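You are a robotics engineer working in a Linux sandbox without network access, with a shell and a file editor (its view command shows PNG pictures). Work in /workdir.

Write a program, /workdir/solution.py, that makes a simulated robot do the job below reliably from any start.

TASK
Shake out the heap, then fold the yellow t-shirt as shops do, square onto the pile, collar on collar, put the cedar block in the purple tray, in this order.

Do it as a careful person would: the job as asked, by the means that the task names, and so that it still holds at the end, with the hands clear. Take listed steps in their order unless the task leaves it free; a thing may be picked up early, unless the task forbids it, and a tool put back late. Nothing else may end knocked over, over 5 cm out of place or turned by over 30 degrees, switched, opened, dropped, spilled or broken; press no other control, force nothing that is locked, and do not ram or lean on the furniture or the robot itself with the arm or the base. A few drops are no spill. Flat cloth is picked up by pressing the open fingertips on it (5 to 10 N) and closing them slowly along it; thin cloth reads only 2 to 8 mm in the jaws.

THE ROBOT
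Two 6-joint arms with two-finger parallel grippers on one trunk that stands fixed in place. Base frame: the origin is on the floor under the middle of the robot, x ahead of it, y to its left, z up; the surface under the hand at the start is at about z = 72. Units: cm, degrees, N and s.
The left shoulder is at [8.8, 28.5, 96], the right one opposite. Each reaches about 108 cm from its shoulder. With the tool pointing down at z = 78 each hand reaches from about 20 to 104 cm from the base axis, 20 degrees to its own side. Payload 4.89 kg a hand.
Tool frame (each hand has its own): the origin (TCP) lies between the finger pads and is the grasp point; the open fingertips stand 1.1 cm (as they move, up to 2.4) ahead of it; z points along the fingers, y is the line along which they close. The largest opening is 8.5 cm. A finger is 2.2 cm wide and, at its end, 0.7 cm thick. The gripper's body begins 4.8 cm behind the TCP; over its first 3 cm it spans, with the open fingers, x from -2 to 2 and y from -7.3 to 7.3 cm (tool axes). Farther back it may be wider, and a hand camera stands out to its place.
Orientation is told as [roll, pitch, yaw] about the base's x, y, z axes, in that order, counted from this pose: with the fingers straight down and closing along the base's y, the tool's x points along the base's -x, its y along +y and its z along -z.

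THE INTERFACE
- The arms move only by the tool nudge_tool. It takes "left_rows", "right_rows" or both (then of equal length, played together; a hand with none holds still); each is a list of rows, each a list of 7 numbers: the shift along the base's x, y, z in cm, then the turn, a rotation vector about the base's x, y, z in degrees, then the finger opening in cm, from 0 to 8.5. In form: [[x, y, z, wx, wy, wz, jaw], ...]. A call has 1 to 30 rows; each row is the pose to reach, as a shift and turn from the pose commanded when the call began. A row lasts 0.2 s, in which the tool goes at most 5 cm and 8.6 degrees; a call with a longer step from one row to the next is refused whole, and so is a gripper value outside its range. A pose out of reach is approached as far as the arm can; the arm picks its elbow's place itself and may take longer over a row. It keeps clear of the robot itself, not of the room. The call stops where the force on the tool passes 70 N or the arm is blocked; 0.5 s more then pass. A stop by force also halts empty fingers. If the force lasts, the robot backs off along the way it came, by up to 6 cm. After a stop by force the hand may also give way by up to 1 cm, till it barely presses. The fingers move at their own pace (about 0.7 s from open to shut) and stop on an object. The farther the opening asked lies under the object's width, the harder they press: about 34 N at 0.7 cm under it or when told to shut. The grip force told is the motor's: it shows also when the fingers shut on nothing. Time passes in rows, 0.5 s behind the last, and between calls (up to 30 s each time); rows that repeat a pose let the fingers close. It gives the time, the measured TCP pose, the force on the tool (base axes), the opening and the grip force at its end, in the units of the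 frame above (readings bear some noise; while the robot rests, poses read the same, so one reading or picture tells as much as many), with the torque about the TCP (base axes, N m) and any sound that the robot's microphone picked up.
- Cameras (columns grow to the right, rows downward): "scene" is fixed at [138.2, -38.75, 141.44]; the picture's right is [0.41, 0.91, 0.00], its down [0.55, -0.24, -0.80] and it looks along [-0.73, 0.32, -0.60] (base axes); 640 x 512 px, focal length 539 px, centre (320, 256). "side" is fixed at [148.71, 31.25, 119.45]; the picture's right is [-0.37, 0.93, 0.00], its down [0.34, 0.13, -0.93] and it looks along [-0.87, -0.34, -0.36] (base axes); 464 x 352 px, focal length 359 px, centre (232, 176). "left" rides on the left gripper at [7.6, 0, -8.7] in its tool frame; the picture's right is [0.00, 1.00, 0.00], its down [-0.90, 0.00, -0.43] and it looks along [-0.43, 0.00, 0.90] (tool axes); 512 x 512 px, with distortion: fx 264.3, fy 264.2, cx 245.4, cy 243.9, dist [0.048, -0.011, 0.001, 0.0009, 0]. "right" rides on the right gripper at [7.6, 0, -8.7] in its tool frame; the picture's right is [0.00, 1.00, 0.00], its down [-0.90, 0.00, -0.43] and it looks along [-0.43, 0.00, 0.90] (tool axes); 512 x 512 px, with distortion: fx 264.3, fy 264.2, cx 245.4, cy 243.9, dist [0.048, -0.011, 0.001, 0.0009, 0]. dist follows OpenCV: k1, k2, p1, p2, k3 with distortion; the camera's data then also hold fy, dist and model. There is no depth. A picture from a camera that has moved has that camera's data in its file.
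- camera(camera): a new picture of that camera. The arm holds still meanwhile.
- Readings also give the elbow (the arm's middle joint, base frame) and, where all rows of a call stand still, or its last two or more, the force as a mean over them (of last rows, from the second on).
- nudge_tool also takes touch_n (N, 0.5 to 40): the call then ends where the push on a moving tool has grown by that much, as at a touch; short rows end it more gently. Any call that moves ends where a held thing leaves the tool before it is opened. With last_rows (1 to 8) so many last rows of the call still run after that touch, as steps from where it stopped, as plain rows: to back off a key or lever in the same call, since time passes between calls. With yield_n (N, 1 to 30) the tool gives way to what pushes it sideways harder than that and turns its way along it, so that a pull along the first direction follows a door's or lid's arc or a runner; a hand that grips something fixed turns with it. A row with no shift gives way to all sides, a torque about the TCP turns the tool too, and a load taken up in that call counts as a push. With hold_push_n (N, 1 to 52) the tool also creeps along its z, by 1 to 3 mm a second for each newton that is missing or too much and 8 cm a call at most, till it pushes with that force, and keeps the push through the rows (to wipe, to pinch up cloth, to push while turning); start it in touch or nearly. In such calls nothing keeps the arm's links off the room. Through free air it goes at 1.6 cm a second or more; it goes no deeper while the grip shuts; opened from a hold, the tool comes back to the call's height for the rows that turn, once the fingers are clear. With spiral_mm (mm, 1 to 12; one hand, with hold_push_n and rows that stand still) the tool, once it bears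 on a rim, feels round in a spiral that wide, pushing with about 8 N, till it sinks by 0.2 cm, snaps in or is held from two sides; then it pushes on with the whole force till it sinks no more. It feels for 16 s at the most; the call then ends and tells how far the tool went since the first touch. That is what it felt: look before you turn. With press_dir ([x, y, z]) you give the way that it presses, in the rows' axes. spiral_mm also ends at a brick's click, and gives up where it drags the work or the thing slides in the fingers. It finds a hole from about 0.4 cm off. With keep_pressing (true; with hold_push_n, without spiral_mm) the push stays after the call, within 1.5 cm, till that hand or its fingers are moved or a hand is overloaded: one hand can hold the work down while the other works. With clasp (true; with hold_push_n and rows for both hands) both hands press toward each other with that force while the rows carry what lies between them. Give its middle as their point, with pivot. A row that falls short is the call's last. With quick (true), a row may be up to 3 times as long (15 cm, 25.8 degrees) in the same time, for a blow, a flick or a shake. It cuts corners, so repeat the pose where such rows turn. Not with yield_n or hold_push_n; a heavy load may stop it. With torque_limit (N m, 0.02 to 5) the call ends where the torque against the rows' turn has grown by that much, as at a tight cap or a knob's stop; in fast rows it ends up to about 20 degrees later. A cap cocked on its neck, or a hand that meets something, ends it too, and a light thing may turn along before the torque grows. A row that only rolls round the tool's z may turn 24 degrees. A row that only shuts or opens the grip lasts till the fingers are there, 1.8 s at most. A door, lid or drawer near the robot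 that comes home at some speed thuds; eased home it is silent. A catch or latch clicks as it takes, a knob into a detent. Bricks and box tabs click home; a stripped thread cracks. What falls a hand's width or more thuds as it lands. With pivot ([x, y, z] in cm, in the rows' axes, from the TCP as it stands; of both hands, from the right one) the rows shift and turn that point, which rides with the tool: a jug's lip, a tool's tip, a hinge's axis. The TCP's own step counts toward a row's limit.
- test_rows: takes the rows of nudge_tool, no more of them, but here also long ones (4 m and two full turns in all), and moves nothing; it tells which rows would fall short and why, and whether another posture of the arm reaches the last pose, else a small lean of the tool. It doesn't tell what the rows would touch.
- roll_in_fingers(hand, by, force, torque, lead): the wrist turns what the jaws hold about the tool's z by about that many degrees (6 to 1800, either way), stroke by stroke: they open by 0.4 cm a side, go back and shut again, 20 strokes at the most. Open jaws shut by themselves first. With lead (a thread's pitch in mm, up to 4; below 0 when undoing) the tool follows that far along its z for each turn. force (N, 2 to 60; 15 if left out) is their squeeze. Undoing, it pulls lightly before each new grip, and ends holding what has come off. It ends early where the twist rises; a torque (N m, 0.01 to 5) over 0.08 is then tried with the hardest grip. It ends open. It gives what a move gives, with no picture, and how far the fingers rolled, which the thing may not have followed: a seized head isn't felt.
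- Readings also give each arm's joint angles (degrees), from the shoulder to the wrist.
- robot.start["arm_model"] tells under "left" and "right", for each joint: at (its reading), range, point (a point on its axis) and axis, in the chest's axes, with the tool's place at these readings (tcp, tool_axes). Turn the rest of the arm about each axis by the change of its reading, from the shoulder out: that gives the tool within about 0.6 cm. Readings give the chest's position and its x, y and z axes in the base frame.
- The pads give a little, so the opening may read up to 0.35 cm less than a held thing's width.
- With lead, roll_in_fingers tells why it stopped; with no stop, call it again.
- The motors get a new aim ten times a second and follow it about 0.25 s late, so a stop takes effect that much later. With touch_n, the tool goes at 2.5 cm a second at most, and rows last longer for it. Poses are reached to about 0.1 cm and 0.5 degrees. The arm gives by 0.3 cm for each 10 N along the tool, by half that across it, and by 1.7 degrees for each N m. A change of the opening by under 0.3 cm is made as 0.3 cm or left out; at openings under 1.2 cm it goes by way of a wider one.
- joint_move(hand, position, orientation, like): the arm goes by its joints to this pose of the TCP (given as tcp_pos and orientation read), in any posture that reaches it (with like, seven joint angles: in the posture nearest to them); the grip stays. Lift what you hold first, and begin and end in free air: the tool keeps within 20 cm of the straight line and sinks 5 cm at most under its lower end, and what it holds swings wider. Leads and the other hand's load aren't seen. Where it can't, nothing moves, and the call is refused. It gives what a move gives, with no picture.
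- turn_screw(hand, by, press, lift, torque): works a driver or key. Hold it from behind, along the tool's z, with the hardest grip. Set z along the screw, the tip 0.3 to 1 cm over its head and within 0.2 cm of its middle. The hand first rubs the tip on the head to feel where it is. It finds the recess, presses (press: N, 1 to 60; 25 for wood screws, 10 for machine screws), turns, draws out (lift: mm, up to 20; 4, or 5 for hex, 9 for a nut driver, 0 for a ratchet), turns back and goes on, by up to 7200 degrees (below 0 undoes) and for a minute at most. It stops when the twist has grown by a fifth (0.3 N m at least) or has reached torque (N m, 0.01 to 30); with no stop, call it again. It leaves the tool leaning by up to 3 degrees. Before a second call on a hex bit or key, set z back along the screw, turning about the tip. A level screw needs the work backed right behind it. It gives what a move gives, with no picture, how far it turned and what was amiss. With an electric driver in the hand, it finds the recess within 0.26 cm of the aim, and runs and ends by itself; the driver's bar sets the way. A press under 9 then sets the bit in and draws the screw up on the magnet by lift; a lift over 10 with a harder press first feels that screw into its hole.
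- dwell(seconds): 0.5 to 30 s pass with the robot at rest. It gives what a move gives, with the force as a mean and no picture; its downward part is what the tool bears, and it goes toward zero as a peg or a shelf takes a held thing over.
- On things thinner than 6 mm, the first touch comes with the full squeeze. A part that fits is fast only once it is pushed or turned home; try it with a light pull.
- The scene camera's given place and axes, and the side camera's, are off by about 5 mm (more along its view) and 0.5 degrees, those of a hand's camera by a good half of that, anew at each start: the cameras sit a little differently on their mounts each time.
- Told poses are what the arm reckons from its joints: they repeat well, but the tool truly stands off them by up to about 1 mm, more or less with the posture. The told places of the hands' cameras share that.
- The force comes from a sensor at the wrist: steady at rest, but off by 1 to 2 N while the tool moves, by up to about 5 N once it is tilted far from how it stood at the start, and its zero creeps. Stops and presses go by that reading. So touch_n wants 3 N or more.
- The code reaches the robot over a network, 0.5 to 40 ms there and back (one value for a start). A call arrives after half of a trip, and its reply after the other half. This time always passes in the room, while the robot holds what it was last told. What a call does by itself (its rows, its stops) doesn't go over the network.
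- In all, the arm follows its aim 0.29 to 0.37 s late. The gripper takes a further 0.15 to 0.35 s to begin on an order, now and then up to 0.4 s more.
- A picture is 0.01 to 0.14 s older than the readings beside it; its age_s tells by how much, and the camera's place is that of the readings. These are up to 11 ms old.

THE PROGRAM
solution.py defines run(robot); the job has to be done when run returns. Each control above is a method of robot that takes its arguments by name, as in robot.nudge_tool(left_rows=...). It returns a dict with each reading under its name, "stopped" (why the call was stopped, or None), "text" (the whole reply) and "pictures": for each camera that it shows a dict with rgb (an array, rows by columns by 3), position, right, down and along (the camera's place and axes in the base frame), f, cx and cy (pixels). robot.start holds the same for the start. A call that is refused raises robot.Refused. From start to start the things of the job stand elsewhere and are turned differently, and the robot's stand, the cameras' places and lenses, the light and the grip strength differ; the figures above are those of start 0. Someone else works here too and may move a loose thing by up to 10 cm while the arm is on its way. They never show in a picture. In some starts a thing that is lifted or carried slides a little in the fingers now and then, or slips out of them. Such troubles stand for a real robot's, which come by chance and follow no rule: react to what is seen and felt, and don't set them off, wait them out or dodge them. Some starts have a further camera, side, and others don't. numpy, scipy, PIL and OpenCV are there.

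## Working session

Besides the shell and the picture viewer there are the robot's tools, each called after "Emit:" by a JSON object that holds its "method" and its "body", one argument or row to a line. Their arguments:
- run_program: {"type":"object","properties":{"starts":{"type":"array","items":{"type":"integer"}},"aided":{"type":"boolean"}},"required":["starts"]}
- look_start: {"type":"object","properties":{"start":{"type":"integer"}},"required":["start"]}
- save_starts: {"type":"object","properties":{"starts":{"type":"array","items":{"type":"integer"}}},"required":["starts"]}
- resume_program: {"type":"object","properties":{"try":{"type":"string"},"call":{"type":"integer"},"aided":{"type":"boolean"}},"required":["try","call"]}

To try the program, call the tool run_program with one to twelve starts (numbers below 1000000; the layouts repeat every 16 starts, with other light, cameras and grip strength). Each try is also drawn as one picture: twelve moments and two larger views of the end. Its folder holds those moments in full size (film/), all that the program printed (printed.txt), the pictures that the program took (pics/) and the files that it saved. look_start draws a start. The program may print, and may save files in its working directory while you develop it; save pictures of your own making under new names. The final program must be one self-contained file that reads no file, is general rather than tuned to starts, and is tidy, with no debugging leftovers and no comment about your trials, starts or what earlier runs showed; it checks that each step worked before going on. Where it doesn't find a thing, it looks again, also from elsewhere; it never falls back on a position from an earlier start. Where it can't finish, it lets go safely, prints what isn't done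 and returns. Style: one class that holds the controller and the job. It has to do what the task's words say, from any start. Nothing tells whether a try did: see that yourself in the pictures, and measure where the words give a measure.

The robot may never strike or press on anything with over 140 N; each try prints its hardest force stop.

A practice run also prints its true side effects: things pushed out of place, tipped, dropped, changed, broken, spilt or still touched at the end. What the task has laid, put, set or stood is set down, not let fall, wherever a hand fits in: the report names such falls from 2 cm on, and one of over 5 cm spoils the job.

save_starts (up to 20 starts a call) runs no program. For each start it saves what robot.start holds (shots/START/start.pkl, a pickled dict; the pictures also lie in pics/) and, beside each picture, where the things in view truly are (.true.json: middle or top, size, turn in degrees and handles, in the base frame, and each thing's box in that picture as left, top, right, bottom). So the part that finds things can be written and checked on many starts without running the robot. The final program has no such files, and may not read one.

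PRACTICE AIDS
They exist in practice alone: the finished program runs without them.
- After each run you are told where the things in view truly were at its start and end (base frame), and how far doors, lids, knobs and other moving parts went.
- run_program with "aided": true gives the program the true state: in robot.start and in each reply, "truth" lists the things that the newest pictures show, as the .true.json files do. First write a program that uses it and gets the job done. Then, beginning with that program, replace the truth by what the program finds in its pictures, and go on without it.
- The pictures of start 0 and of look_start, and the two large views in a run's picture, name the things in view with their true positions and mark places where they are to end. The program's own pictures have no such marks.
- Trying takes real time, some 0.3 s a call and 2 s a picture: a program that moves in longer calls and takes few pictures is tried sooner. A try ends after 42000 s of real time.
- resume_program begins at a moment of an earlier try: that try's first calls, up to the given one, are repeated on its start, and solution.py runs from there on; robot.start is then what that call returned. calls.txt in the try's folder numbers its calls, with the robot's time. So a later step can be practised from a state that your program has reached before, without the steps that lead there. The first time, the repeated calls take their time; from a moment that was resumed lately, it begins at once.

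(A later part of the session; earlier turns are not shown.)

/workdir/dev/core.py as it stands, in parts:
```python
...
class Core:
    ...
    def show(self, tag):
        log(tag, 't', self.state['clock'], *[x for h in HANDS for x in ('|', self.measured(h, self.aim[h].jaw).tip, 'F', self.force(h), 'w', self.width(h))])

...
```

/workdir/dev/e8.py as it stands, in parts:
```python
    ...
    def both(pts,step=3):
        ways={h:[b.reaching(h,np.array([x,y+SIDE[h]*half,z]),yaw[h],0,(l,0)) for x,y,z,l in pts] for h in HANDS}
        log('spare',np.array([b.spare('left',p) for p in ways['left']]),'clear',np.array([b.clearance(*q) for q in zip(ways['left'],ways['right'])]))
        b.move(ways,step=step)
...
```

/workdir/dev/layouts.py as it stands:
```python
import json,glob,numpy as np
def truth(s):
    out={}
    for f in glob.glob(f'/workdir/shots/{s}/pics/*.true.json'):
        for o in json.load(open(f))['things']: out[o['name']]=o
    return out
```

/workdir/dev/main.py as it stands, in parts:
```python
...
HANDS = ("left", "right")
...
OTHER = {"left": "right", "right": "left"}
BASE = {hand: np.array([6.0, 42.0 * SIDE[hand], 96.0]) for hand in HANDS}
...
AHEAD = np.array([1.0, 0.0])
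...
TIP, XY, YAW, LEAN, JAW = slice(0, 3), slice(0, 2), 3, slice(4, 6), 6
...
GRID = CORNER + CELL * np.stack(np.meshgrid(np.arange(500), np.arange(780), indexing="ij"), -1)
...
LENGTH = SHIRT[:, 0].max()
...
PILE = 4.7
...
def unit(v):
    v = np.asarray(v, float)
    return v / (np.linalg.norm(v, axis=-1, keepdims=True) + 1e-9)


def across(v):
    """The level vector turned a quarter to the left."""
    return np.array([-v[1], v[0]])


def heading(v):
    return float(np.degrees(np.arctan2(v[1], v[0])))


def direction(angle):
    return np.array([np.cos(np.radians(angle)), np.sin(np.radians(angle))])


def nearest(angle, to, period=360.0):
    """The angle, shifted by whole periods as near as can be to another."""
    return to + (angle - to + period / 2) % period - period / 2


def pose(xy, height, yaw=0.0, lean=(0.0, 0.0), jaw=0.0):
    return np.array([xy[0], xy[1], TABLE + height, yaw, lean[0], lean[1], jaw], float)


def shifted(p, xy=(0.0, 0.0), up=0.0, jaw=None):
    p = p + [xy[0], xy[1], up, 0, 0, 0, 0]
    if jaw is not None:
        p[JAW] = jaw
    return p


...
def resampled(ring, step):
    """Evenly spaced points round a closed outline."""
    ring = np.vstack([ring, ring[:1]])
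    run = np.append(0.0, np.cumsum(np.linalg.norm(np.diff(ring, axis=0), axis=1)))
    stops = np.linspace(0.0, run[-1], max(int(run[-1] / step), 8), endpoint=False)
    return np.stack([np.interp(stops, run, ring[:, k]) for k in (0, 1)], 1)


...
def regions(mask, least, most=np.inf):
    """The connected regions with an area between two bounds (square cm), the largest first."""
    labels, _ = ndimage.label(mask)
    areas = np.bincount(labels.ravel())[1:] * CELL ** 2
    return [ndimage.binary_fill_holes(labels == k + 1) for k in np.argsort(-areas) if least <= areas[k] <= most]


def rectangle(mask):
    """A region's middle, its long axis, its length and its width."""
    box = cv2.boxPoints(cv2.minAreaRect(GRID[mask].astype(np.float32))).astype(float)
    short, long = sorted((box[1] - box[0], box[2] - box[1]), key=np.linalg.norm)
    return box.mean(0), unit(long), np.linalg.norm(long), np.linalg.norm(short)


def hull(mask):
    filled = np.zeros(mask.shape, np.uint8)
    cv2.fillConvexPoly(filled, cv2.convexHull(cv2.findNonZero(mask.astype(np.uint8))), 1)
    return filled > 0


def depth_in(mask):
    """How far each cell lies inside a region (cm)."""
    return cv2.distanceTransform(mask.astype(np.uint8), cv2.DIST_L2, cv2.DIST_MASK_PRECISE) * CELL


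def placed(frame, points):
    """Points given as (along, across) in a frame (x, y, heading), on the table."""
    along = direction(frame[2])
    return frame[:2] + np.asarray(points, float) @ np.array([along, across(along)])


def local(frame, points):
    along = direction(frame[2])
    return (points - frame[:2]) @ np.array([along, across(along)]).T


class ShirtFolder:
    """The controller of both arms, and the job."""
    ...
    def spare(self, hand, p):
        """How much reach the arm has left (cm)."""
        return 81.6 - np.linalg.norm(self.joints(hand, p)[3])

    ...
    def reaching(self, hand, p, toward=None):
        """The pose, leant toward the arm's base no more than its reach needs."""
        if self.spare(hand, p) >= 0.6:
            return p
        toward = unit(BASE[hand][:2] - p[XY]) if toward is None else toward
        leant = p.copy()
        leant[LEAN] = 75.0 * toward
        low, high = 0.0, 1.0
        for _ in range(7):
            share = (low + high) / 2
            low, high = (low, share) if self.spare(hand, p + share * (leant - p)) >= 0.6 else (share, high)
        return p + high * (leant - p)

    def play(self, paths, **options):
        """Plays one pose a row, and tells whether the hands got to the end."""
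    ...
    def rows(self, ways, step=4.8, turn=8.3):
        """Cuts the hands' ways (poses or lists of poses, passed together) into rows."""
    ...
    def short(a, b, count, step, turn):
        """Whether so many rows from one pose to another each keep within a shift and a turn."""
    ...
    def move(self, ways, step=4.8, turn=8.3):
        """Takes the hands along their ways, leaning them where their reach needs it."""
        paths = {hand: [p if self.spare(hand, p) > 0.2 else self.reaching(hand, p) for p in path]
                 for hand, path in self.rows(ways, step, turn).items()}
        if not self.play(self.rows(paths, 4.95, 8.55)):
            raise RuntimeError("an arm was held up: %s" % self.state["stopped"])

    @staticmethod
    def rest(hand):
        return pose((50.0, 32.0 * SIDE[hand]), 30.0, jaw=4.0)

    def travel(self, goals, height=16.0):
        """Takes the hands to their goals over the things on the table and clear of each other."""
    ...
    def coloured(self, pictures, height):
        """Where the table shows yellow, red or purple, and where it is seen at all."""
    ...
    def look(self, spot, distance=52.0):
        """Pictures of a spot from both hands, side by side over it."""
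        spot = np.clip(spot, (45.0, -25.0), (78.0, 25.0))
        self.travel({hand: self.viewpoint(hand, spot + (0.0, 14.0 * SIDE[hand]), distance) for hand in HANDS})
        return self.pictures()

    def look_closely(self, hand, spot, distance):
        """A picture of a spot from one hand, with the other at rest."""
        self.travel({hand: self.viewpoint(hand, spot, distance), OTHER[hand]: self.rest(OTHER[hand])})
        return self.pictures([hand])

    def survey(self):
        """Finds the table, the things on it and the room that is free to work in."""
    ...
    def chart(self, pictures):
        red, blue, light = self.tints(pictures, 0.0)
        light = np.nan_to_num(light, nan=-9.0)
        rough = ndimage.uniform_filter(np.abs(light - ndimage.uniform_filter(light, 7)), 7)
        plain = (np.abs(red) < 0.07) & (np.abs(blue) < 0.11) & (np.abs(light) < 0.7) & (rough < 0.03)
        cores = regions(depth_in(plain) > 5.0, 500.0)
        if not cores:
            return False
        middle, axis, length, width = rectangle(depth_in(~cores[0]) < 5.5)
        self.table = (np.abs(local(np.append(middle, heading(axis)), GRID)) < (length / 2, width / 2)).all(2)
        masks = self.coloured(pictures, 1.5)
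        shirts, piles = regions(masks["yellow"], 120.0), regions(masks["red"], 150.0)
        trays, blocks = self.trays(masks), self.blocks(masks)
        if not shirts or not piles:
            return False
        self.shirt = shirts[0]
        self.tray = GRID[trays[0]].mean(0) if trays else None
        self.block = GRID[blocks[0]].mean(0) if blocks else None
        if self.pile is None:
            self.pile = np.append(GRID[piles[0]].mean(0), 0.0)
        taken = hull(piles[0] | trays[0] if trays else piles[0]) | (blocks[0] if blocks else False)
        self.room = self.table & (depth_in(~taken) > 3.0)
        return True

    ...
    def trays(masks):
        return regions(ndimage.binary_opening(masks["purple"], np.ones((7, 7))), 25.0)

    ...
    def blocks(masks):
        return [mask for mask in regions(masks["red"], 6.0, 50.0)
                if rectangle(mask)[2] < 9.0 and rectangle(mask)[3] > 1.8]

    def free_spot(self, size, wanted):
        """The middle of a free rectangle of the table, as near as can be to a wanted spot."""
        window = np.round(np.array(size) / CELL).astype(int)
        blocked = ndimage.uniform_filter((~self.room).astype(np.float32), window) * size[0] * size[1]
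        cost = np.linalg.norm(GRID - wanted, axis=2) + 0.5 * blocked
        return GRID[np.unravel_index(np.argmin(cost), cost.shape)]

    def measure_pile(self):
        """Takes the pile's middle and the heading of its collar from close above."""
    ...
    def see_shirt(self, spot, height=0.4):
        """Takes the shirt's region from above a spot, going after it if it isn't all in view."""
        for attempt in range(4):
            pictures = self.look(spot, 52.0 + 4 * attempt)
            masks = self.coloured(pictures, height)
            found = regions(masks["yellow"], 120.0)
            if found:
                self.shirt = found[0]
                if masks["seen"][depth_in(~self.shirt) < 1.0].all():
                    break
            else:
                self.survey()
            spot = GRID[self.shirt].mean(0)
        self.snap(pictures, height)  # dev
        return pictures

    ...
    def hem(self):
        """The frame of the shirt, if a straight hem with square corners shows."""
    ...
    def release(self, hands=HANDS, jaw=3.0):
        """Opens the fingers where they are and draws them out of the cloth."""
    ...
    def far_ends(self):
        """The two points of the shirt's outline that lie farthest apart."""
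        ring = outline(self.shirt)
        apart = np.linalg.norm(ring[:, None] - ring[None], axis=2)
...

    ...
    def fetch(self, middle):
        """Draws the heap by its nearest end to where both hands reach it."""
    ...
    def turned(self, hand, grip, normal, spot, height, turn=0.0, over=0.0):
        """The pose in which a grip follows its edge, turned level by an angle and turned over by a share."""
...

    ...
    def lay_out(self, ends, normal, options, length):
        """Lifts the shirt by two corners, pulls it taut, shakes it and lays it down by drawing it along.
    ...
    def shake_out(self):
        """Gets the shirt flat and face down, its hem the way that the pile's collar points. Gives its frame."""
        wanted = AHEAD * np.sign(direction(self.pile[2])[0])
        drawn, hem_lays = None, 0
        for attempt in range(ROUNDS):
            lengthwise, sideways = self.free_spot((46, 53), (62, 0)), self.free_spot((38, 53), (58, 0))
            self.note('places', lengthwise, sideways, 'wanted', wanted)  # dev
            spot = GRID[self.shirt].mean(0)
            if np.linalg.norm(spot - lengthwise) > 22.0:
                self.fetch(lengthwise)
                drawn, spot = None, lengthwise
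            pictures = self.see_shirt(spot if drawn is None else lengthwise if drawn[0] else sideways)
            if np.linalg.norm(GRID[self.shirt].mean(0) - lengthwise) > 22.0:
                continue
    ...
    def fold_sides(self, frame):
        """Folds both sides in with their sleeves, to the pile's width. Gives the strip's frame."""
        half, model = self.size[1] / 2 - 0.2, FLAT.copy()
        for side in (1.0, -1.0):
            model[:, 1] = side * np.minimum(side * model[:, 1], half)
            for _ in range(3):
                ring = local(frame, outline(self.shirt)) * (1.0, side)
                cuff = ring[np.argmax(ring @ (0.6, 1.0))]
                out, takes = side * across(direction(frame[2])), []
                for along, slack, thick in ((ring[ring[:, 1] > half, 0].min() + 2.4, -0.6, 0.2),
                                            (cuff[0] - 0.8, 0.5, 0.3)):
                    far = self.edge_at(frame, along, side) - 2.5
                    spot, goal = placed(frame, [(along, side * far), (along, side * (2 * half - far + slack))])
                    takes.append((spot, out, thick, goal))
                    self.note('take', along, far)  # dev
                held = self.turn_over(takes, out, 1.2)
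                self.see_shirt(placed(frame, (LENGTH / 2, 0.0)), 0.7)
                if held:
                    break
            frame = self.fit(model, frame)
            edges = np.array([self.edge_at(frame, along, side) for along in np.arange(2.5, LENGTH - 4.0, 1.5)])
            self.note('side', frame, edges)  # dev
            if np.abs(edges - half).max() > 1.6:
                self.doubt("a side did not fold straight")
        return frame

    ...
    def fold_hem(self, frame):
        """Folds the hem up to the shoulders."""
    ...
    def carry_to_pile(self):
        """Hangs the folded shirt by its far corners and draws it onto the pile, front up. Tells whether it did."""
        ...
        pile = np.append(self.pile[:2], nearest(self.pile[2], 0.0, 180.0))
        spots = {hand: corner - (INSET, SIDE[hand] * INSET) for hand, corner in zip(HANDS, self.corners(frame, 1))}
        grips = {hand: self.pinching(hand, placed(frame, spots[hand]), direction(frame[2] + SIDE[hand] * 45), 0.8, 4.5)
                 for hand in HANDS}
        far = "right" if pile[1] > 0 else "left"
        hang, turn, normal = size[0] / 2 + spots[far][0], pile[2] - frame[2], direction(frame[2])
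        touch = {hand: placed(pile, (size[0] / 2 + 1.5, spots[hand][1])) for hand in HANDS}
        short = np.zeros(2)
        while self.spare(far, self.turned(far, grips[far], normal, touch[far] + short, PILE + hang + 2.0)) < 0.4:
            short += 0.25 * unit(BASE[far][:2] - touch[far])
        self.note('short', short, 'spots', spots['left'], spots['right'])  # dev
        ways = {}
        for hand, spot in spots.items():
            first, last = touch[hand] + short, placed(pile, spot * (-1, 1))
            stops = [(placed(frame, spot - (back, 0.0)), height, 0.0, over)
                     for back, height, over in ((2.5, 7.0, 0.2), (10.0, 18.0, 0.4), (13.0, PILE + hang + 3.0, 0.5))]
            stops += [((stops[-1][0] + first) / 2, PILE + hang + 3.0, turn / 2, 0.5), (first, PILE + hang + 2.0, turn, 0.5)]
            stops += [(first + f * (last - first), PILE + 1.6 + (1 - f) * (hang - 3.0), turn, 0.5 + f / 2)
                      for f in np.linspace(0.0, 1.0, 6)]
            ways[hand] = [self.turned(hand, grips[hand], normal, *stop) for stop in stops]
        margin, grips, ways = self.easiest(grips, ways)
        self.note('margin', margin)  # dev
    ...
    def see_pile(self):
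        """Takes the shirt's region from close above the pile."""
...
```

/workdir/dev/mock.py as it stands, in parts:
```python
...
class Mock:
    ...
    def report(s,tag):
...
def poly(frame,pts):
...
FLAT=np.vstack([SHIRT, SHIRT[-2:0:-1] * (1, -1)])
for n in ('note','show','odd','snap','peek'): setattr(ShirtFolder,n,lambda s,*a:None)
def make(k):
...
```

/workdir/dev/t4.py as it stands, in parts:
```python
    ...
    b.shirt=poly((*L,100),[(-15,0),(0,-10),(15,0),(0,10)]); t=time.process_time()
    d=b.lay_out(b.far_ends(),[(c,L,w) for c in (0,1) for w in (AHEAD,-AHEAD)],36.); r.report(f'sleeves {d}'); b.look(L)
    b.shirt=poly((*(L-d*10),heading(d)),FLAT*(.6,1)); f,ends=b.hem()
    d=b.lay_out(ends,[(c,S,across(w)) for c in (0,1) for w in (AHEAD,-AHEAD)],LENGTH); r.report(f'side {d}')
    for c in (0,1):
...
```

```bash
cd /workdir/dev && sed -i "s/^FLAT=.*$//" mock.py && sed -i "s/for n in ('note','show','odd','snap','peek')/for n in ('note','show','odd','snap','peek','doubt')/" mock.py && cat > t5.py <<'E'
from mock import *
for k in map(int,sys.argv[1:]):
    print(k); r,b=make(k); ShirtFolder.note=lambda s,*a:print('     ',*a) if a[0] in('plans','short','margin') else None
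    L,S=b.free_spot((46, 53), (62, 0)), b.free_spot((38, 53), (58, 0)); wanted = AHEAD * np.sign(direction(b.pile[2])[0]); print(L,S)
    b.fetch(L); r.report('fetch'); b.look(L); r.report('look')
    b.shirt=poly((*L,100),[(-19,0),(0,-10),(19,0),(0,10)]); t=time.process_time()
    d=b.lay_out(b.far_ends(),None,[(0,L,w,False) for w in (AHEAD,-AHEAD)],36.); r.report(f'sleeves {d}'); b.look(L)
    b.shirt=poly((*(L-d*10),heading(d)),FLAT*(.6,1)); f,ends=b.hem()
    opt=lambda front:[(-2.0 * (flip != front), S, across(way), flip) for way in (AHEAD, -AHEAD) for flip in (False, True)]
    d=b.lay_out(ends,-direction(f[2]),opt(False),LENGTH); r.report(f'side {d}')
    for front in (False,True):
        b.look(S); b.shirt=poly((*(S+d*21.4),heading(-d)),FLAT); f,ends=b.hem()
        e=b.lay_out(ends,-direction(f[2]),opt(front)+[(4.,L,wanted,front)],LENGTH); r.report(f'final {front} {e}')
    f=np.append(L+wanted*21.4,heading(-wanted)); b.look(L); b.shirt=poly(f,FLAT); r.report('look')
    A=FLAT.copy(); A[:,1]=np.minimum(A[:,1],9.3); B=A.copy(); B[:,1]=np.maximum(B[:,1],-9.3); C=B.copy(); C[:,0]=np.maximum(C[:,0],20.4)
    q=[poly(f,A),poly(f,B),poly(f,C)]
    def see(spot,h): r.report('fold'); b.look(spot); b.shirt=q.pop(0)
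    b.see_shirt=see
    f=b.fold_sides(f); b.fold_hem(f); b.carry_to_pile(); r.report('carry')
    print(time.process_time()-t)
E
python t5.py 0 9 3 14 1
```

```text
0
   survey       t  5.3 gap  35.5 spare  17.3 twist   18 
[62. -2.] [58.  0.]
   fetch        t 20.2 gap  27.1 spare   9.6 twist   62 
   look         t 22.9 gap  12.7 spare   8.3 twist   37 
      plans [2.9 2.9]
   sleeves [1. 0.] t 42.5 gap  14.3 spare  10.2 twist   27 
      plans [ 2.1 -7.9  2.1 -7.9]
   side [ 0. -1.] t 68.2 gap   3.8 spare   0.6 twist  116 
      plans [-7.3  3.   6.1  1.   3. ]
   final False [-1. -0.] t 93.3 gap   1.9 spare   0.6 twist  125 
      plans [-5.3  1.   3.   1.   0.1]
   final True [-0.  1.] t118.4 gap   1.2 spare   0.7 twist  113 
   look         t121.5 gap   0.9 spare  12.3 twist   43 
      plans [2.6 2.6]
   fold         t132.6 gap   4.5 spare   0.8 twist   52 
      plans [2.6 1.6]
   fold         t146.2 gap   4.8 spare   3.0 twist   52 
      plans [  2.3 -10.5]
   fold         t163.0 gap   5.1 spare   1.7 twist  111 
      short [0. 0.] spots [7.8 4.6] [ 8.  -4.5]
      margin -0.33692095913838305
   carry        t185.3 gap  -0.3 spare   0.6 twist  149   <<<<
1.579984215
9
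   survey       t  5.9 gap  36.5 spare   6.1 twist   16 
[62.  0.] [58.  0.]
   fetch        t 22.2 gap  28.6 spare  10.0 twist   92 
   look         t 25.1 gap  12.7 spare   9.7 twist   33 
      plans [2.9 2.9]
   sleeves [1. 0.] t 44.7 gap  14.3 spare   9.6 twist   25 
      plans [ 2.1 -7.9  2.1 -7.9]
   side [ 0. -1.] t 70.4 gap   3.8 spare   0.6 twist  118 
      plans [-7.3  3.   6.1  1.   3. ]
   final False [-1. -0.] t 95.7 gap   1.9 spare   0.6 twist  126 
      plans [-5.3  1.   3.   1.   1.3]
   final True [-0.  1.] t120.8 gap   1.2 spare   0.7 twist  115 
   look         t123.9 gap   0.9 spare  12.3 twist   43 
      plans [2.6 2.6]
   fold         t135.0 gap   4.7 spare   0.6 twist   51 
      plans [2.6 2.6]
   fold         t148.6 gap   5.0 spare   1.9 twist   51 
      plans [  2.3 -10.6]
   fold         t165.4 gap   5.3 spare   0.7 twist  108 
      short [-5.2  4.6] spots [7.8 4.6] [ 8.  -4.5]
      margin 3.7654605106709815
   carry        t185.9 gap   1.8 spare   0.6 twist  163 
1.534626491
3
   survey       t  5.5 gap  32.1 spare  17.3 twist   36 
[65.  0.] [61.  0.]
   fetch        t 21.2 gap  29.5 spare   8.9 twist  105 
   look         t 25.5 gap  12.7 spare   7.6 twist  105 
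      plans [2.9 2.9]
   sleeves [1. 0.] t 45.1 gap  14.3 spare   7.5 twist   25 
      plans [ 2.1 -7.3  2.1 -7.2]
   side [ 0. -1.] t 70.8 gap   3.5 spare   0.7 twist  119 
      plans [-8.2  3.   1.   3.   6.1]
   final False [1. 0.] t 95.7 gap   1.9 spare   0.6 twist   70 
      plans [-6.2  1.  -3.1  3.   1. ]
   final True [-0.  1.] t119.0 gap   2.7 spare   0.6 twist   59 
   look         t122.1 gap   2.0 spare  11.0 twist   42 
      plans [1.9 2.6]
   fold         t133.2 gap   2.0 spare   0.3 twist   44 
      plans [2.6 1.9]
   fold         t146.6 gap   2.0 spare   0.2 twist   44 
      plans [-10.6   2.3]
   fold         t161.4 gap   6.1 spare   0.9 twist  115 
      short [-2.1 -3.4] spots [9.1 7.2] [ 9.1 -7.2]
      margin 0.8256454503082598
   carry        t187.1 gap  -0.1 spare   0.6 twist  152   <<<<
1.5789748459999995
14
   survey       t  5.5 gap  32.2 spare   9.6 twist   17 
[71. -2.] [67. -2.]
   fetch        t 20.8 gap  31.5 spare   0.7 twist   33 
   look         t 23.9 gap  12.7 spare   4.6 twist   33 
      plans [2.9 2.9]
   sleeves [1. 0.] t 43.5 gap  14.3 spare   3.8 twist   25 
      plans [ 2.1 -5.8  2.1 -3.1]
   side [ 0. -1.] t 69.2 gap   2.5 spare   0.6 twist  119 
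      plans [-10.3   3.    1.    1.8   6.1]
   final False [1. 0.] t 95.0 gap   1.6 spare   0.5 twist   71 
      plans [-8.3  1.  -5.2  3.  -0.2]
   final True [-0.  1.] t119.2 gap   4.0 spare   0.5 twist   61 
   look         t122.3 gap   2.9 spare   5.8 twist   43 
      plans [0.4 2.6]
   fold         t133.4 gap   1.7 spare   0.3 twist   42 
      plans [2.6 1. ]
   fold         t146.8 gap   2.1 spare   0.4 twist   40 
      plans [-12.3   2.3]
   fold         t162.4 gap   6.4 spare   0.5 twist  142 
      short [0. 0.] spots [9.1 7.2] [ 9.1 -7.2]
      margin 4.497875241109861
   carry        t188.3 gap   4.3 spare   0.6 twist  152 
1.576354363
1
   survey       t  5.5 gap  36.7 spare  17.3 twist   22 
[77.2  0. ] [73.2  0. ]
   fetch        t 21.6 gap  32.4 spare   0.5 twist  109 
   look         t 25.9 gap  12.7 spare   0.6 twist  109 
      plans [2.9 2.9]
   sleeves [1. 0.] t 45.5 gap  14.3 spare   0.6 twist   22 
      plans [ 2.1 -2.4  2.1 -2.4]
   side [ 0. -1.] t 71.4 gap   2.4 spare   0.6 twist  122 
      plans [-5.1  3.   1.   0.5  6.1]
   final False [1. 0.] t 97.4 gap   1.7 spare   0.5 twist   70 
      plans [-3.1  1.   0.   3.  -1.5]
   final True [-0.  1.] t121.4 gap   2.6 spare   0.5 twist   62 
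   look         t124.5 gap   3.2 spare   1.6 twist   38 
      plans [-2.2  1.9]
   fold         t135.6 gap   0.7 spare   0.6 twist   38 
      plans [ 1.9 -2.1]
   fold         t149.0 gap   0.8 spare   0.6 twist   38 
      plans [-15.5   0.5]
   fold         t165.5 gap   8.0 spare   0.6 twist  149 
      short [-0.5 -0.6] spots [9.1 7.2] [ 9.1 -7.2]
      margin 4.497875241109871
   carry        t191.4 gap   4.3 spare   0.6 twist  149 
1.7569019410000006
```

```bash
cd /workdir/dev && cat > t6.py <<'E'
from mock import *
from layouts import truth
r,b=make(0)
for y,z in ((-33.4,26),(-33.4,22)):
    best=[]
    for lean in (60,70,75,80,85,90,95,100):
        row=[]
        for d in (-30,-20,-10,0,10,20,30):
            lo,hi=60,100
            for _ in range(14):
                m=(lo+hi)/2; t=direction(heading(BASE['left'][:2]-(m,y))+d)
                lo,hi=(m,hi) if b.spare('left',pose((m,y),z,0,t*lean))>=0.3 else (lo,m)
            row.append(lo)
        print(z,lean,np.array(row))
for s in range(16):
    d=truth(s); ks=[k for k in d if 'folded' in k]
    t=d.get('purple tray',{}).get('top'); 
    c=np.array(d[ks[0]]['centre'][:2]) if ks else np.array(t[:2])+(-17.1 if t[1]<0 else 17.1,0) if t else None
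    if c is None: print(s,list(d)); continue
    sg=np.sign(c[1]); p=c+(11.3,-sg*7.3); print(s,c,ks,round(np.linalg.norm(p-(6,-42*sg)),1), 'heap',d['yellow t-shirt']['centre'][:2])
E
python t6.py
```

```text
   survey       t  5.3 gap  35.5 spare  17.3 twist   18 
26 60 [82.8 84.8 86.1 86.4 85.7 84.1 81.6]
26 70 [83.1 85.4 86.9 87.3 86.6 84.8 81.9]
26 75 [82.5 85.  86.7 87.1 86.4 84.5 81.4]
26 80 [81.4 84.2 86.  86.6 85.8 83.8 80.6]
26 85 [79.7 83.  85.  85.6 84.9 82.8 79.3]
26 90 [77.7 81.3 83.6 84.3 83.6 81.3 77.7]
26 95 [75.3 79.3 81.8 82.6 81.9 79.6 75.7]
26 100 [72.5 77.  79.6 80.5 79.8 77.4 73.4]
22 60 [83.2 85.2 86.4 86.7 86.1 84.5 82. ]
22 70 [83.1 85.4 86.9 87.3 86.6 84.7 81.9]
22 75 [82.3 84.9 86.5 87.  86.2 84.3 81.3]
22 80 [81.  83.9 85.7 86.2 85.5 83.5 80.2]
22 85 [79.2 82.5 84.5 85.1 84.4 82.2 78.8]
22 90 [77.  80.6 82.9 83.6 82.9 80.6 77. ]
22 95 [74.3 78.4 80.9 81.7 81.  78.7 74.8]
22 100 [71.5 75.9 78.6 79.5 78.8 76.4 72.4]
0 [ 67.2 -40.5] ['folded red t-shirt', 'folded blue t-shirt'] 104.5 heap [60.6, 37.8]
1 [63.1 50.9] ['folded red t-shirt', 'folded blue t-shirt'] 109.6 heap [75.8, -32.1]
2 [ 77.2 -40. ] [] 111.3 heap [68.1, 33.0]
3 [54.7 60.6] ['folded red t-shirt'] 112.6 heap [64.2, -18.2]
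4 [57.9 46.2] ['folded red t-shirt'] 102.7 heap [71.4, -30.2]
5 [ 77.2 -35.5] ['folded red t-shirt', 'folded blue t-shirt'] 108.3 heap [68.9, 38.9]
6 [ 77.2 -40. ] [] 111.3 heap [71.9, 33.7]
7 [ 77.2 -40. ] [] 111.3 heap [71.0, 32.5]
8 [ 77.2 -35.5] ['folded red t-shirt', 'folded blue t-shirt'] 108.3 heap [72.2, 37.8]
9 [ 80.8 -40.5] ['folded red t-shirt', 'folded blue t-shirt'] 114.3 heap [71.4, 32.4]
10 [77.8 35. ] [] 108.5 heap [88.7, -39.6]
11 [78.  35.6] ['folded red t-shirt', 'folded blue t-shirt'] 109.0 heap [89.3, -43.7]
12 [ 77.2 -40. ] [] 111.3 heap [69.9, 32.2]
13 [57.8 55. ] [] 109.7 heap [71.3, -22.1]
14 [77.8 35.5] ['folded red t-shirt', 'folded blue t-shirt'] 108.8 heap [92.4, -41.1]
15 [78.1 35.3] [] 108.9 heap [89.4, -45.4]
```

```bash
cd /workdir && python - <<'E'
s=open('dev/main.py').read()
def rep(a,b,n=1):
    global s
    assert s.count(a)==n,(a,s.count(a)); s=s.replace(a,b)
rep("leant[LEAN] = 75.0 * toward","leant[LEAN] = 68.0 * toward")
rep("half, model = self.size[1] / 2 - 0.2, FLAT.copy()","half, model = self.size[1] / 2 - 0.2, resampled(FLAT, 0.4)")
rep('''        taken = hull(piles[0] | trays[0] if trays else piles[0]) | (blocks[0] if blocks else False)
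        self.room = self.table & (depth_in(~taken) > 3.0)
''','''        self.room = self.table & (depth_in(~hull(piles[0] | trays[0] if trays else piles[0])) > 2.0)
''')
rep('''        blocked = ndimage.uniform_filter((~self.room).astype(np.float32), window) * size[0] * size[1]
        cost = np.linalg.norm(GRID - wanted, axis=2) + 0.5 * blocked
''','''        taken = ~self.room | (self.block is not None and np.linalg.norm(GRID - self.block, axis=2) < 3.5)
        blocked = ndimage.uniform_filter(taken.astype(np.float32), window) * size[0] * size[1]
        cost = np.linalg.norm((GRID - wanted) * (1.5, 1.0), axis=2) + 0.7 * blocked
''')
rep("self.free_spot((46, 53), (62, 0)), self.free_spot((38, 53), (58, 0))","self.free_spot((46, 52), (62, 0)), self.free_spot((38, 52), (58, 0))")
rep('''        if not self.play(self.rows(paths, 4.95, 8.55)):
            raise RuntimeError("an arm was held up: %s" % self.state["stopped"])
''','''        for _ in range(4):
            if self.play(self.rows(paths, 4.95, 8.55)):
                return
            if self.state["stopped"]:
                break
            apart = sum(np.linalg.norm(np.array(path)[:, TIP] - self.aim[hand][TIP], axis=1)
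                        for hand, path in paths.items())
            paths = {hand: path[min(np.argmin(apart) + 2, len(path) - 1):] for hand, path in paths.items()}
        raise RuntimeError("an arm was held up: %s" % (self.state["stopped"] or "out of reach"))
''')
rep('''        while self.spare(far, self.turned(far, grips[far], normal, touch[far] + short, PILE + hang + 2.0)) < 0.4:
            short += 0.25 * unit(BASE[far][:2] - touch[far])
''','''        while self.spare(far, self.turned(far, grips[far], normal, touch[far] + short, PILE + hang + 2.0)) < 0.3:
            short += 0.2 * (-AHEAD if short[0] > -2.0 else unit(BASE[far][:2] - touch[far]))
''')
rep("first, last = touch[hand] + short, placed(pile, spot * (-1, 1))","first, last = touch[hand] + short, placed(pile, spot * (-1, 1) + (min(0.0, short[0] + 2.0), 0.0))")
# keep the block's place fresh
rep('''            found = regions(masks["yellow"], 120.0)
            if found:
                self.shirt = found[0]
                if masks''','''            found = regions(masks["yellow"], 120.0)
            self.block = next((GRID[block].mean(0) for block in self.blocks(masks)), self.block)
            if found:
                self.shirt = found[0]
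                if masks''')
open('dev/main.py','w').write(s)
E
sed -i 's/(46, 53)/(46, 52)/; s/(38, 53)/(38, 52)/; s/A=FLAT.copy()/A=resampled(FLAT,.3)/' dev/t5.py; cd dev; python t5.py 0 9 3 14 1 2 4 13 11 | grep -v 'look \|survey\|fetch'
```

```text
0
[62.  -0.5] [58.  0.]
      plans [2.9 2.9]
   sleeves [1. 0.] t 42.7 gap  14.3 spare   9.7 twist   26 
      plans [ 2.1 -7.9  2.1 -7.9]
   side [ 0. -1.] t 68.4 gap   3.8 spare   0.6 twist  118 
      plans [-7.3  3.   6.1  1.   3. ]
   final False [-1. -0.] t 93.5 gap   1.9 spare   0.6 twist  126 
      plans [-5.3  1.   3.   1.   1. ]
   final True [-0.  1.] t118.6 gap   1.2 spare   0.7 twist  115 
      plans [2.6 2.6]
   fold         t132.8 gap   4.6 spare   0.7 twist   51 
      plans [2.6 1.8]
   fold         t146.4 gap   5.0 spare   1.8 twist   51 
      plans [  2.3 -10.6]
   fold         t163.2 gap   5.4 spare   0.9 twist  109 
      short [0. 0.] spots [6.6 7.1] [ 6.6 -7.1]
      margin 4.325662157217929
   carry        t185.9 gap   4.2 spare   0.6 twist  149 
1.749482134
9
[62.  0.] [58.  0.]
      plans [2.9 2.9]
   sleeves [1. 0.] t 44.7 gap  14.3 spare   9.6 twist   25 
      plans [ 2.1 -7.9  2.1 -7.9]
   side [ 0. -1.] t 70.4 gap   3.8 spare   0.6 twist  118 
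      plans [-7.3  3.   6.1  1.   3. ]
   final False [-1. -0.] t 95.7 gap   1.9 spare   0.6 twist  126 
      plans [-5.3  1.   3.   1.   1.3]
   final True [-0.  1.] t120.8 gap   1.2 spare   0.7 twist  115 
      plans [2.6 2.6]
   fold         t135.0 gap   4.7 spare   0.8 twist   51 
      plans [2.6 2.6]
   fold         t148.6 gap   5.0 spare   1.8 twist   51 
      plans [  2.3 -10.6]
   fold         t165.4 gap   5.3 spare   0.6 twist  108 
      short [-4.8  2.2] spots [6.6 7.1] [ 6.6 -7.1]
      margin 4.325662157217932
   carry        t188.1 gap   4.2 spare   0.3 twist  149 
1.6547055810000004
3
[63.2  0. ] [59.2  0. ]
      plans [2.9 2.9]
   sleeves [1. 0.] t 45.1 gap  14.3 spare   8.7 twist   25 
      plans [ 2.1 -7.8  2.1 -7.8]
   side [ 0. -1.] t 70.8 gap   3.7 spare   0.6 twist  119 
      plans [-7.7  3.   1.   3.   6.1]
   final False [1. 0.] t 95.7 gap   1.9 spare   0.7 twist   70 
      plans [-5.7  1.  -2.6  3.   1. ]
   final True [-0.  1.] t119.0 gap   1.9 spare   0.6 twist   59 
      plans [2.2 2.6]
   fold         t133.2 gap   2.0 spare   0.6 twist   45 
      plans [2.6 2.2]
   fold         t146.8 gap   2.1 spare   0.7 twist   44 
      plans [-10.5   2.3]
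   fold         t161.8 gap   5.9 spare   0.6 twist  115 
      short [-3.5 -2. ] spots [9.1 7. ] [ 8.8 -7.2]
      margin -0.27101274228788874
   carry        t187.3 gap  -0.8 spare   0.3 twist  153   <<<<
1.433952261
14
[71.  -0.5] [67.  -0.5]
      plans [2.9 2.9]
   sleeves [1. 0.] t 44.9 gap  14.3 spare   3.4 twist   24 
      plans [ 2.1 -4.8  2.1 -4.6]
   side [ 0. -1.] t 70.6 gap   2.8 spare   0.6 twist  120 
      plans [-9.6  3.   1.   1.9  6.1]
   final False [1. 0.] t 95.5 gap   1.7 spare   0.5 twist   70 
      plans [-7.6  1.  -4.5  3.  -0.1]
   final True [-0.  1.] t118.8 gap   4.2 spare   0.5 twist   61 
      plans [0.6 2.6]
   fold         t133.0 gap   1.8 spare   0.4 twist   41 
      plans [2.6 0.8]
   fold         t146.4 gap   2.0 spare   0.5 twist   40 
      plans [-12.4   2.3]
   fold         t162.0 gap   6.4 spare   0.7 twist  148 
      short [0. 0.] spots [9.1 7. ] [ 8.8 -7.2]
      margin 4.489964605757156
   carry        t187.7 gap   4.4 spare   0.6 twist  151 
1.4709706550000003
1
[62. 12.] [58. 12.]
      plans [2.9 2.9]
   sleeves [1. 0.] t 46.9 gap  14.3 spare   5.1 twist   31 
      plans [  2.1   0.1   2.1 -11.8]
   side [ 0. -1.] t 72.8 gap   6.3 spare   0.6 twist  132 
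      plans [-2.8  3.  -4.8  1.9  6.1]
   final False [1. 0.] t 99.1 gap   3.4 spare   1.8 twist  109 
      plans [-0.8  1.   2.3 -2.8 -0.1]
   final True [1. 0.] t124.2 gap   0.9 spare   0.3 twist  139 
      plans [2.6 2.6]
   fold         t139.6 gap   5.7 spare   3.1 twist   54 
      plans [2.6 0.5]
   fold         t154.8 gap   1.6 spare   4.8 twist   54 
      plans [-10.8   2.3]
   fold         t169.8 gap   5.9 spare   1.3 twist  138 
      short [-0.6  0. ] spots [9.1 7. ] [ 8.8 -7.2]
      margin 4.489964605757156
   carry        t194.5 gap   4.4 spare   0.4 twist  142 
1.6180770939999984
2
[62.  0.] [58.  0.]
      plans [2.9 2.9]
   sleeves [1. 0.] t 44.1 gap  14.3 spare   9.6 twist   25 
      plans [ 2.1 -7.9  2.1 -7.9]
   side [ 0. -1.] t 69.8 gap   3.8 spare   0.6 twist  118 
      plans [-7.3  3.   6.1  1.   3. ]
   final False [-1. -0.] t 95.1 gap   1.9 spare   0.6 twist  126 
      plans [-5.3  1.   3.   1.   1.3]
   final True [-0.  1.] t120.2 gap   1.2 spare   0.7 twist  115 
      plans [2.6 2.6]
   fold         t134.4 gap   4.7 spare   0.6 twist   51 
      plans [2.6 2.6]
   fold         t148.0 gap   5.0 spare   1.5 twist   51 
      plans [  2.3 -10.6]
   fold         t164.8 gap   5.5 spare   0.9 twist  108 
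      short [-2.  0.] spots [6.6 7.1] [ 6.6 -7.1]
      margin 4.325662157217932
   carry        t187.5 gap   4.2 spare   0.3 twist  149 
1.7345158769999998
4
[62.   4.2] [58.   4.2]
      plans [2.9 2.9]
   sleeves [1. 0.] t 44.5 gap  14.3 spare   8.2 twist   23 
      plans [  2.1  -5.2   2.1 -10.3]
   side [ 0. -1.] t 70.2 gap   4.6 spare   0.7 twist  123 
      plans [-5.8  3.  -1.7  3.   6.1]
   final False [1. 0.] t 96.5 gap   2.4 spare   0.6 twist  105 
      plans [-3.8  1.  -0.7  0.3  1. ]
   final True [ 0. -1.] t120.6 gap   3.7 spare   0.6 twist   43 
      plans [2.6 2.6]
   fold         t135.6 gap   1.1 spare   0.7 twist   54 
      plans [2.6 1.9]
   fold         t152.4 gap   1.1 spare   0.6 twist   52 
      plans [-9.9  2.3]
   fold         t167.4 gap   5.9 spare   0.8 twist  121 
      short [0. 0.] spots [9.1 7. ] [ 8.8 -7.2]
      margin 4.489964605757156
   carry        t192.1 gap   4.4 spare   0.7 twist  149 
1.8038142570000009
13
[68.  0.] [64.  0.]
      plans [2.9 2.9]
   sleeves [1. 0.] t 44.9 gap  14.3 spare   5.4 twist   24 
      plans [ 2.1 -5.7  2.1 -5.7]
   side [ 0. -1.] t 70.6 gap   3.3 spare   0.6 twist  120 
      plans [-10.2   3.    1.    3.    6.1]
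   final False [1. 0.] t 95.5 gap   1.8 spare   0.6 twist   70 
      plans [-8.2  1.  -5.1  3.   1. ]
   final True [-0.  1.] t118.8 gap   4.1 spare   0.6 twist   60 
      plans [1.3 2.6]
   fold         t133.0 gap   1.9 spare   0.4 twist   42 
      plans [2.6 1.3]
   fold         t146.4 gap   2.0 spare   0.4 twist   42 
      plans [-11.5   2.3]
   fold         t161.2 gap   5.9 spare   0.7 twist  116 
      short [-0.8  0. ] spots [9.1 7. ] [ 8.8 -7.2]
      margin 4.4899646057571845
   carry        t186.7 gap   4.4 spare   0.3 twist  151 
1.6959243520000022
11
[70. -2.] [66. -2.]
      plans [2.9 2.9]
   sleeves [1. 0.] t 44.7 gap  14.3 spare   4.5 twist   25 
      plans [ 2.1 -6.   2.1 -3.6]
   side [ 0. -1.] t 70.4 gap   2.7 spare   0.6 twist  118 
      plans [-10.9   3.    1.    2.2   6.1]
   final False [1. 0.] t 95.3 gap   1.6 spare   0.6 twist   71 
      plans [-8.9  1.  -5.8  3.   0.2]
   final True [-0.  1.] t118.6 gap   4.3 spare   0.6 twist   61 
      plans [0.6 2.6]
   fold         t132.8 gap   1.7 spare   0.3 twist   42 
      plans [2.6 1.2]
   fold         t146.2 gap   2.2 spare   0.5 twist   40 
      plans [-11.9   2.3]
   fold         t161.8 gap   6.1 spare   0.6 twist  142 
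      short [0. 0.] spots [9.1 7. ] [ 8.8 -7.2]
      margin 4.48996460575717
   carry        t187.5 gap   4.4 spare   0.6 twist  153 
1.748120366000002
```

```bash
cd /workdir && cat runs/011_start*/log.txt | grep '!' | sed 's/^\[[^]]*\]//' | sed 's/[0-9.]\+/N/g' | sort | uniq -c | sort -rn | head -20 | cut -c1-300; grep -h -B3 -A3 'force' runs/011_start14/log.txt | cut -c1-250 | head -30; head -30 runs/011_start0/calls.txt | cut -c1-200
```

```text
      1      ! stops so far: N, the hardest at N N / stopped in row N (left hand): the force on the tool passed its limit at N N (the readings are from after the stop); the commanded pose is now the measured one
[ 4311 409.8]   lifted | [ 61.2 20. 119. 16.4 -0.2 -0.2] F [-0.2, -0.1, -1.0] w 0.29 j 25 25 | [ 61.2 -19.4 119. 129.5 0. 0.1] F [0.4, -0.3, -0.9] w 0.29 j -120 120
[ 4349 412.9]   taut | [ 61.2 24.3 119. 16.4 -0.2 -0.1] F [-0.3, -0.5, -1.1] w 0.29 j 21 21 | [ 61.3 -23.7 119. 129.5 0. 0.1] F [-0.7, 0.7, 0.0] w 0.29 j -124 124
[ 4394 416.4]   shaken | [ 61.3 23.8 119. 16.4 -0.2 -0.2] F [0.0, -0.3, -1.0] w 0.29 j 21 21 | [ 61.3 -23.3 119. 129.5 0. 0.1] F [-0.6, 0.2, -0.2] w 0.29 j -124 124
[ 4470 421.1]     ! stops so far: 1, the hardest at 70 N / stopped in row 19 (left hand): the force on the tool passed its limit at 70 N (the readings are from after the stop); the commanded pose is now the measured one
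1 2.1 s nudge_tool
2 2.1 s camera
3 2.1 s camera
4 3.6 s nudge_tool
5 3.6 s camera
6 3.7 s camera
7 6.3 s nudge_tool
8 6.3 s camera
9 8.0 s nudge_tool
10 8.1 s camera
11 9.8 s nudge_tool
12 12.4 s nudge_tool
13 13.7 s nudge_tool
14 16.1 s nudge_tool
15 20.1 s nudge_tool
16 22.5 s nudge_tool
17 25.6 s nudge_tool
18 25.6 s camera
19 25.6 s camera
20 28.5 s nudge_tool
21 29.7 s nudge_tool
22 32.1 s nudge_tool
23 36.4 s nudge_tool
24 39.9 s nudge_tool
25 39.9 s camera
26 43.4 s nudge_tool
27 43.4 s camera
28 47.8 s nudge_tool
29 51.3 s nudge_tool
30 53.8 s nudge_tool
```

```bash
cd /workdir && cat >> dev/main.py <<'E'

    def find(self, finder, spot, height, distance):
        """The middle and long axis of a small thing, from close above; None if it isn't near the spot."""
        hand = min(HANDS, key=lambda hand: np.linalg.norm(spot - BASE[hand][:2]))
        pictures = self.look_closely(hand, spot, distance)
        masks = self.coloured(pictures, height)
        self.snap(pictures, height, spot)  # dev
        for mask in finder(masks):
            middle, axis, length, width = rectangle(mask)
            self.note('found', middle, heading(axis), length, width)  # dev
            if np.linalg.norm(middle - spot) < 16.0 and masks["seen"][depth_in(~mask) < 0.8].all():
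                return middle, axis
        return None

    def block_pose(self, hand, spot, axis, height, jaw):
        """The pose with the jaws along an axis."""
        return self.reaching(hand, pose(spot, height, nearest(heading(axis) - 90, 0.0, 180.0), jaw=jaw))

    def lower(self, hand, goal):
        """Goes down until the hand or what it holds touches. Gives how far above the goal that was."""
        self.play(self.rows({hand: goal}, step=0.5), touch_n=4.0)
        return self.aim[hand][2] - goal[2]

    def move_block(self, hand, block, goal, floor):
        """Takes the block by its ends, carries it low and sets it down. Each place is a middle and a long axis."""
        self.travel({hand: self.block_pose(hand, *block, 3.2, 8.0), OTHER[hand]: self.rest(OTHER[hand])}, 12.0)
        if self.lower(hand, self.block_pose(hand, *block, 0.4, 8.0)) < 0.6:
            self.move({hand: shifted(self.aim[hand], jaw=3.8)})
            self.show('gripped')  # dev
            if abs(self.width(hand) - 4.7) < 0.6:
                spot, axis = goal
                entry = spot - 20.0 * axis * np.sign(axis[1] * spot[1])
                stops = [(*block, 1.6), (entry, axis, 1.6), ((3 * entry + spot) / 4, axis, 4.6), (spot, axis, 4.6)]
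                stops = stops if floor else [stops[0], (spot, axis, 1.6)]
                self.move({hand: [self.block_pose(hand, *stop, 3.8) for stop in stops]}, step=3.5)
                self.show('carried')  # dev
                self.lower(hand, self.block_pose(hand, spot, axis, floor - 0.2, 3.8))
                self.show('set')  # dev
        self.move({hand: shifted(self.aim[hand], jaw=max(6.5, self.aim[hand][JAW]))})
        self.move({hand: self.reaching(hand, shifted(self.aim[hand], up=9.0))})

    def stow_block(self):
        """Puts the block in the tray, by way of the table's middle if one arm doesn't reach both."""
        for attempt in range(8):
            tray = self.tray is not None and self.find(self.trays, self.tray, 1.8, 40.0)
            block = self.block is not None and self.find(self.blocks, self.block, 1.1, 34.0)
            if not tray or not block:
                self.survey(attempt)
                continue
            self.tray, self.block = tray[0], block[0]
            if np.all(np.abs(local(np.append(tray[0], heading(tray[1])), block[0])) < (5.5, 2.0)):
                return
            hand = "left" if tray[0][1] > 0 else "right"
            if self.spare(hand, pose(block[0], 3.0)) > 0.6:
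                self.block = tray[0]
                self.move_block(hand, block, tray, 0.6)
            else:
                self.block = self.free_spot((24, 24), (62, 0))
                self.move_block(OTHER[hand], block, (self.block, across(AHEAD)), 0.0)
        raise RuntimeError("the block would not go in the tray")
E
python - <<'E'
s=open('/workdir/dev/main.py').read()
s=s.replace("self.survey(attempt)","self.survey()").replace("        for attempt in range(8):\n            tray","        for _ in range(8):\n            tray")
open('/workdir/dev/main.py','w').write(s)
E
cat > dev/r2.py <<'E'
def run(robot):
    import traceback
    b = ShirtFolder(robot)
    b.survey(); b.note('chart', b.pile, b.tray, b.block)
    b.measure_pile()
    try:
        frame = b.shake_out(); b.note('FLAT', frame)
        frame = b.fold_sides(frame); b.note('SIDES', frame)
        b.fold_hem(frame); b.note('HEM')
        b.note('CARRY', b.carry_to_pile())
        b.see_pile(); b.peek()
    except Exception:
        b.note(traceback.format_exc()); b.release()
    try:
        b.stow_block(); b.note('BLOCK')
    except Exception:
        b.note(traceback.format_exc())
    b.travel({h: b.rest(h) for h in HANDS})
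E
cat > dev/build.sh <<'E'
cd /workdir; cat dev/main.py dev/dev.py dev/$1.py > solution.py; python -m py_compile solution.py && rm -rf __pycache__; python -m pyflakes solution.py 2>/dev/null
E
sh dev/build.sh r2; cat > dev/t7.py <<'E'
from mock import *
from layouts import truth
for k in map(int,sys.argv[1:]):
    print(k); r,b=make(k); r.floor=0
    st={'b':b.block.copy()}
    def find(finder,spot,h,d):
        hand = min(HANDS, key=lambda hand: np.linalg.norm(spot - BASE[hand][:2])); b.look_closely(hand,spot,d); return (spot,direction(70 if finder==b.blocks else 91))
    b.find=find; b.width=lambda h:4.7; b.lower=lambda h,g:(b.move({h:g}),0)[1]
    b.stow_block(); r.report('block')
E
cd dev; python t7.py 0 9 3 14 1
```

```text
0
   survey       t  5.3 gap  35.5 spare  17.3 twist   18 
   block        t 33.9 gap  19.2 spare   5.9 twist   46 
9
   survey       t  5.9 gap  36.5 spare   6.1 twist   16 
   block        t 36.7 gap  19.2 spare   0.7 twist   46 
3
   survey       t  5.5 gap  32.1 spare  17.3 twist   36 
   block        t 23.0 gap  14.2 spare  30.8 twist   51 
14
   survey       t  5.5 gap  32.2 spare   9.6 twist   17 
   block        t 31.3 gap  23.3 spare  13.9 twist   26 
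1
   survey       t  5.5 gap  36.7 spare  17.3 twist   22 
   block        t 22.4 gap   3.3 spare  18.2 twist   30 
```

```bash
cd /workdir && python - <<'E'
s=open('dev/main.py').read()
def rep(a,b,n=1):
    global s
    assert s.count(a)==n,(a,s.count(a)); s=s.replace(a,b)
a=s.index('        shirts, piles = regions(masks["yellow"]'); b=s.index('    def free_spot')
s=s[:a]+'''        shirts, piles, trays = regions(masks["yellow"], 120.0), regions(masks["red"], 150.0), self.trays(masks)
        if self.pile is None and piles:
            self.pile = np.append(GRID[piles[0]].mean(0), 0.0)
            self.room = self.table & (depth_in(~hull(piles[0] | trays[0] if trays else piles[0])) > 2.0)
        if self.pile is None or not shirts:
            return False
        self.shirt = shirts[0]
        self.tray = next((GRID[tray].mean(0) for tray in trays), None)
        self.block = next((GRID[block].mean(0) for block in self.blocks(masks)), None)
        return True

    @staticmethod
    def trays(masks):
        return regions(ndimage.binary_opening(masks["purple"], np.ones((7, 7))), 25.0)

    def blocks(self, masks):
        return [mask for mask in regions(masks["red"], 6.0, 50.0)
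                if rectangle(mask)[2] < 9.0 and rectangle(mask)[3] > 1.8
                and np.abs(local(self.pile, GRID[mask].mean(0))).max() > 14.0]

'''+s[b:]
open('dev/main.py','w').write(s)
E
sh dev/build.sh r2; cd dev; python t7.py 0 3
```

```text
0
   survey       t  5.3 gap  35.5 spare  17.3 twist   18 
   block        t 33.9 gap  19.2 spare   5.9 twist   46 
3
   survey       t  5.5 gap  32.1 spare  17.3 twist   36 
   block        t 23.0 gap  14.2 spare  30.8 twist   51 
```

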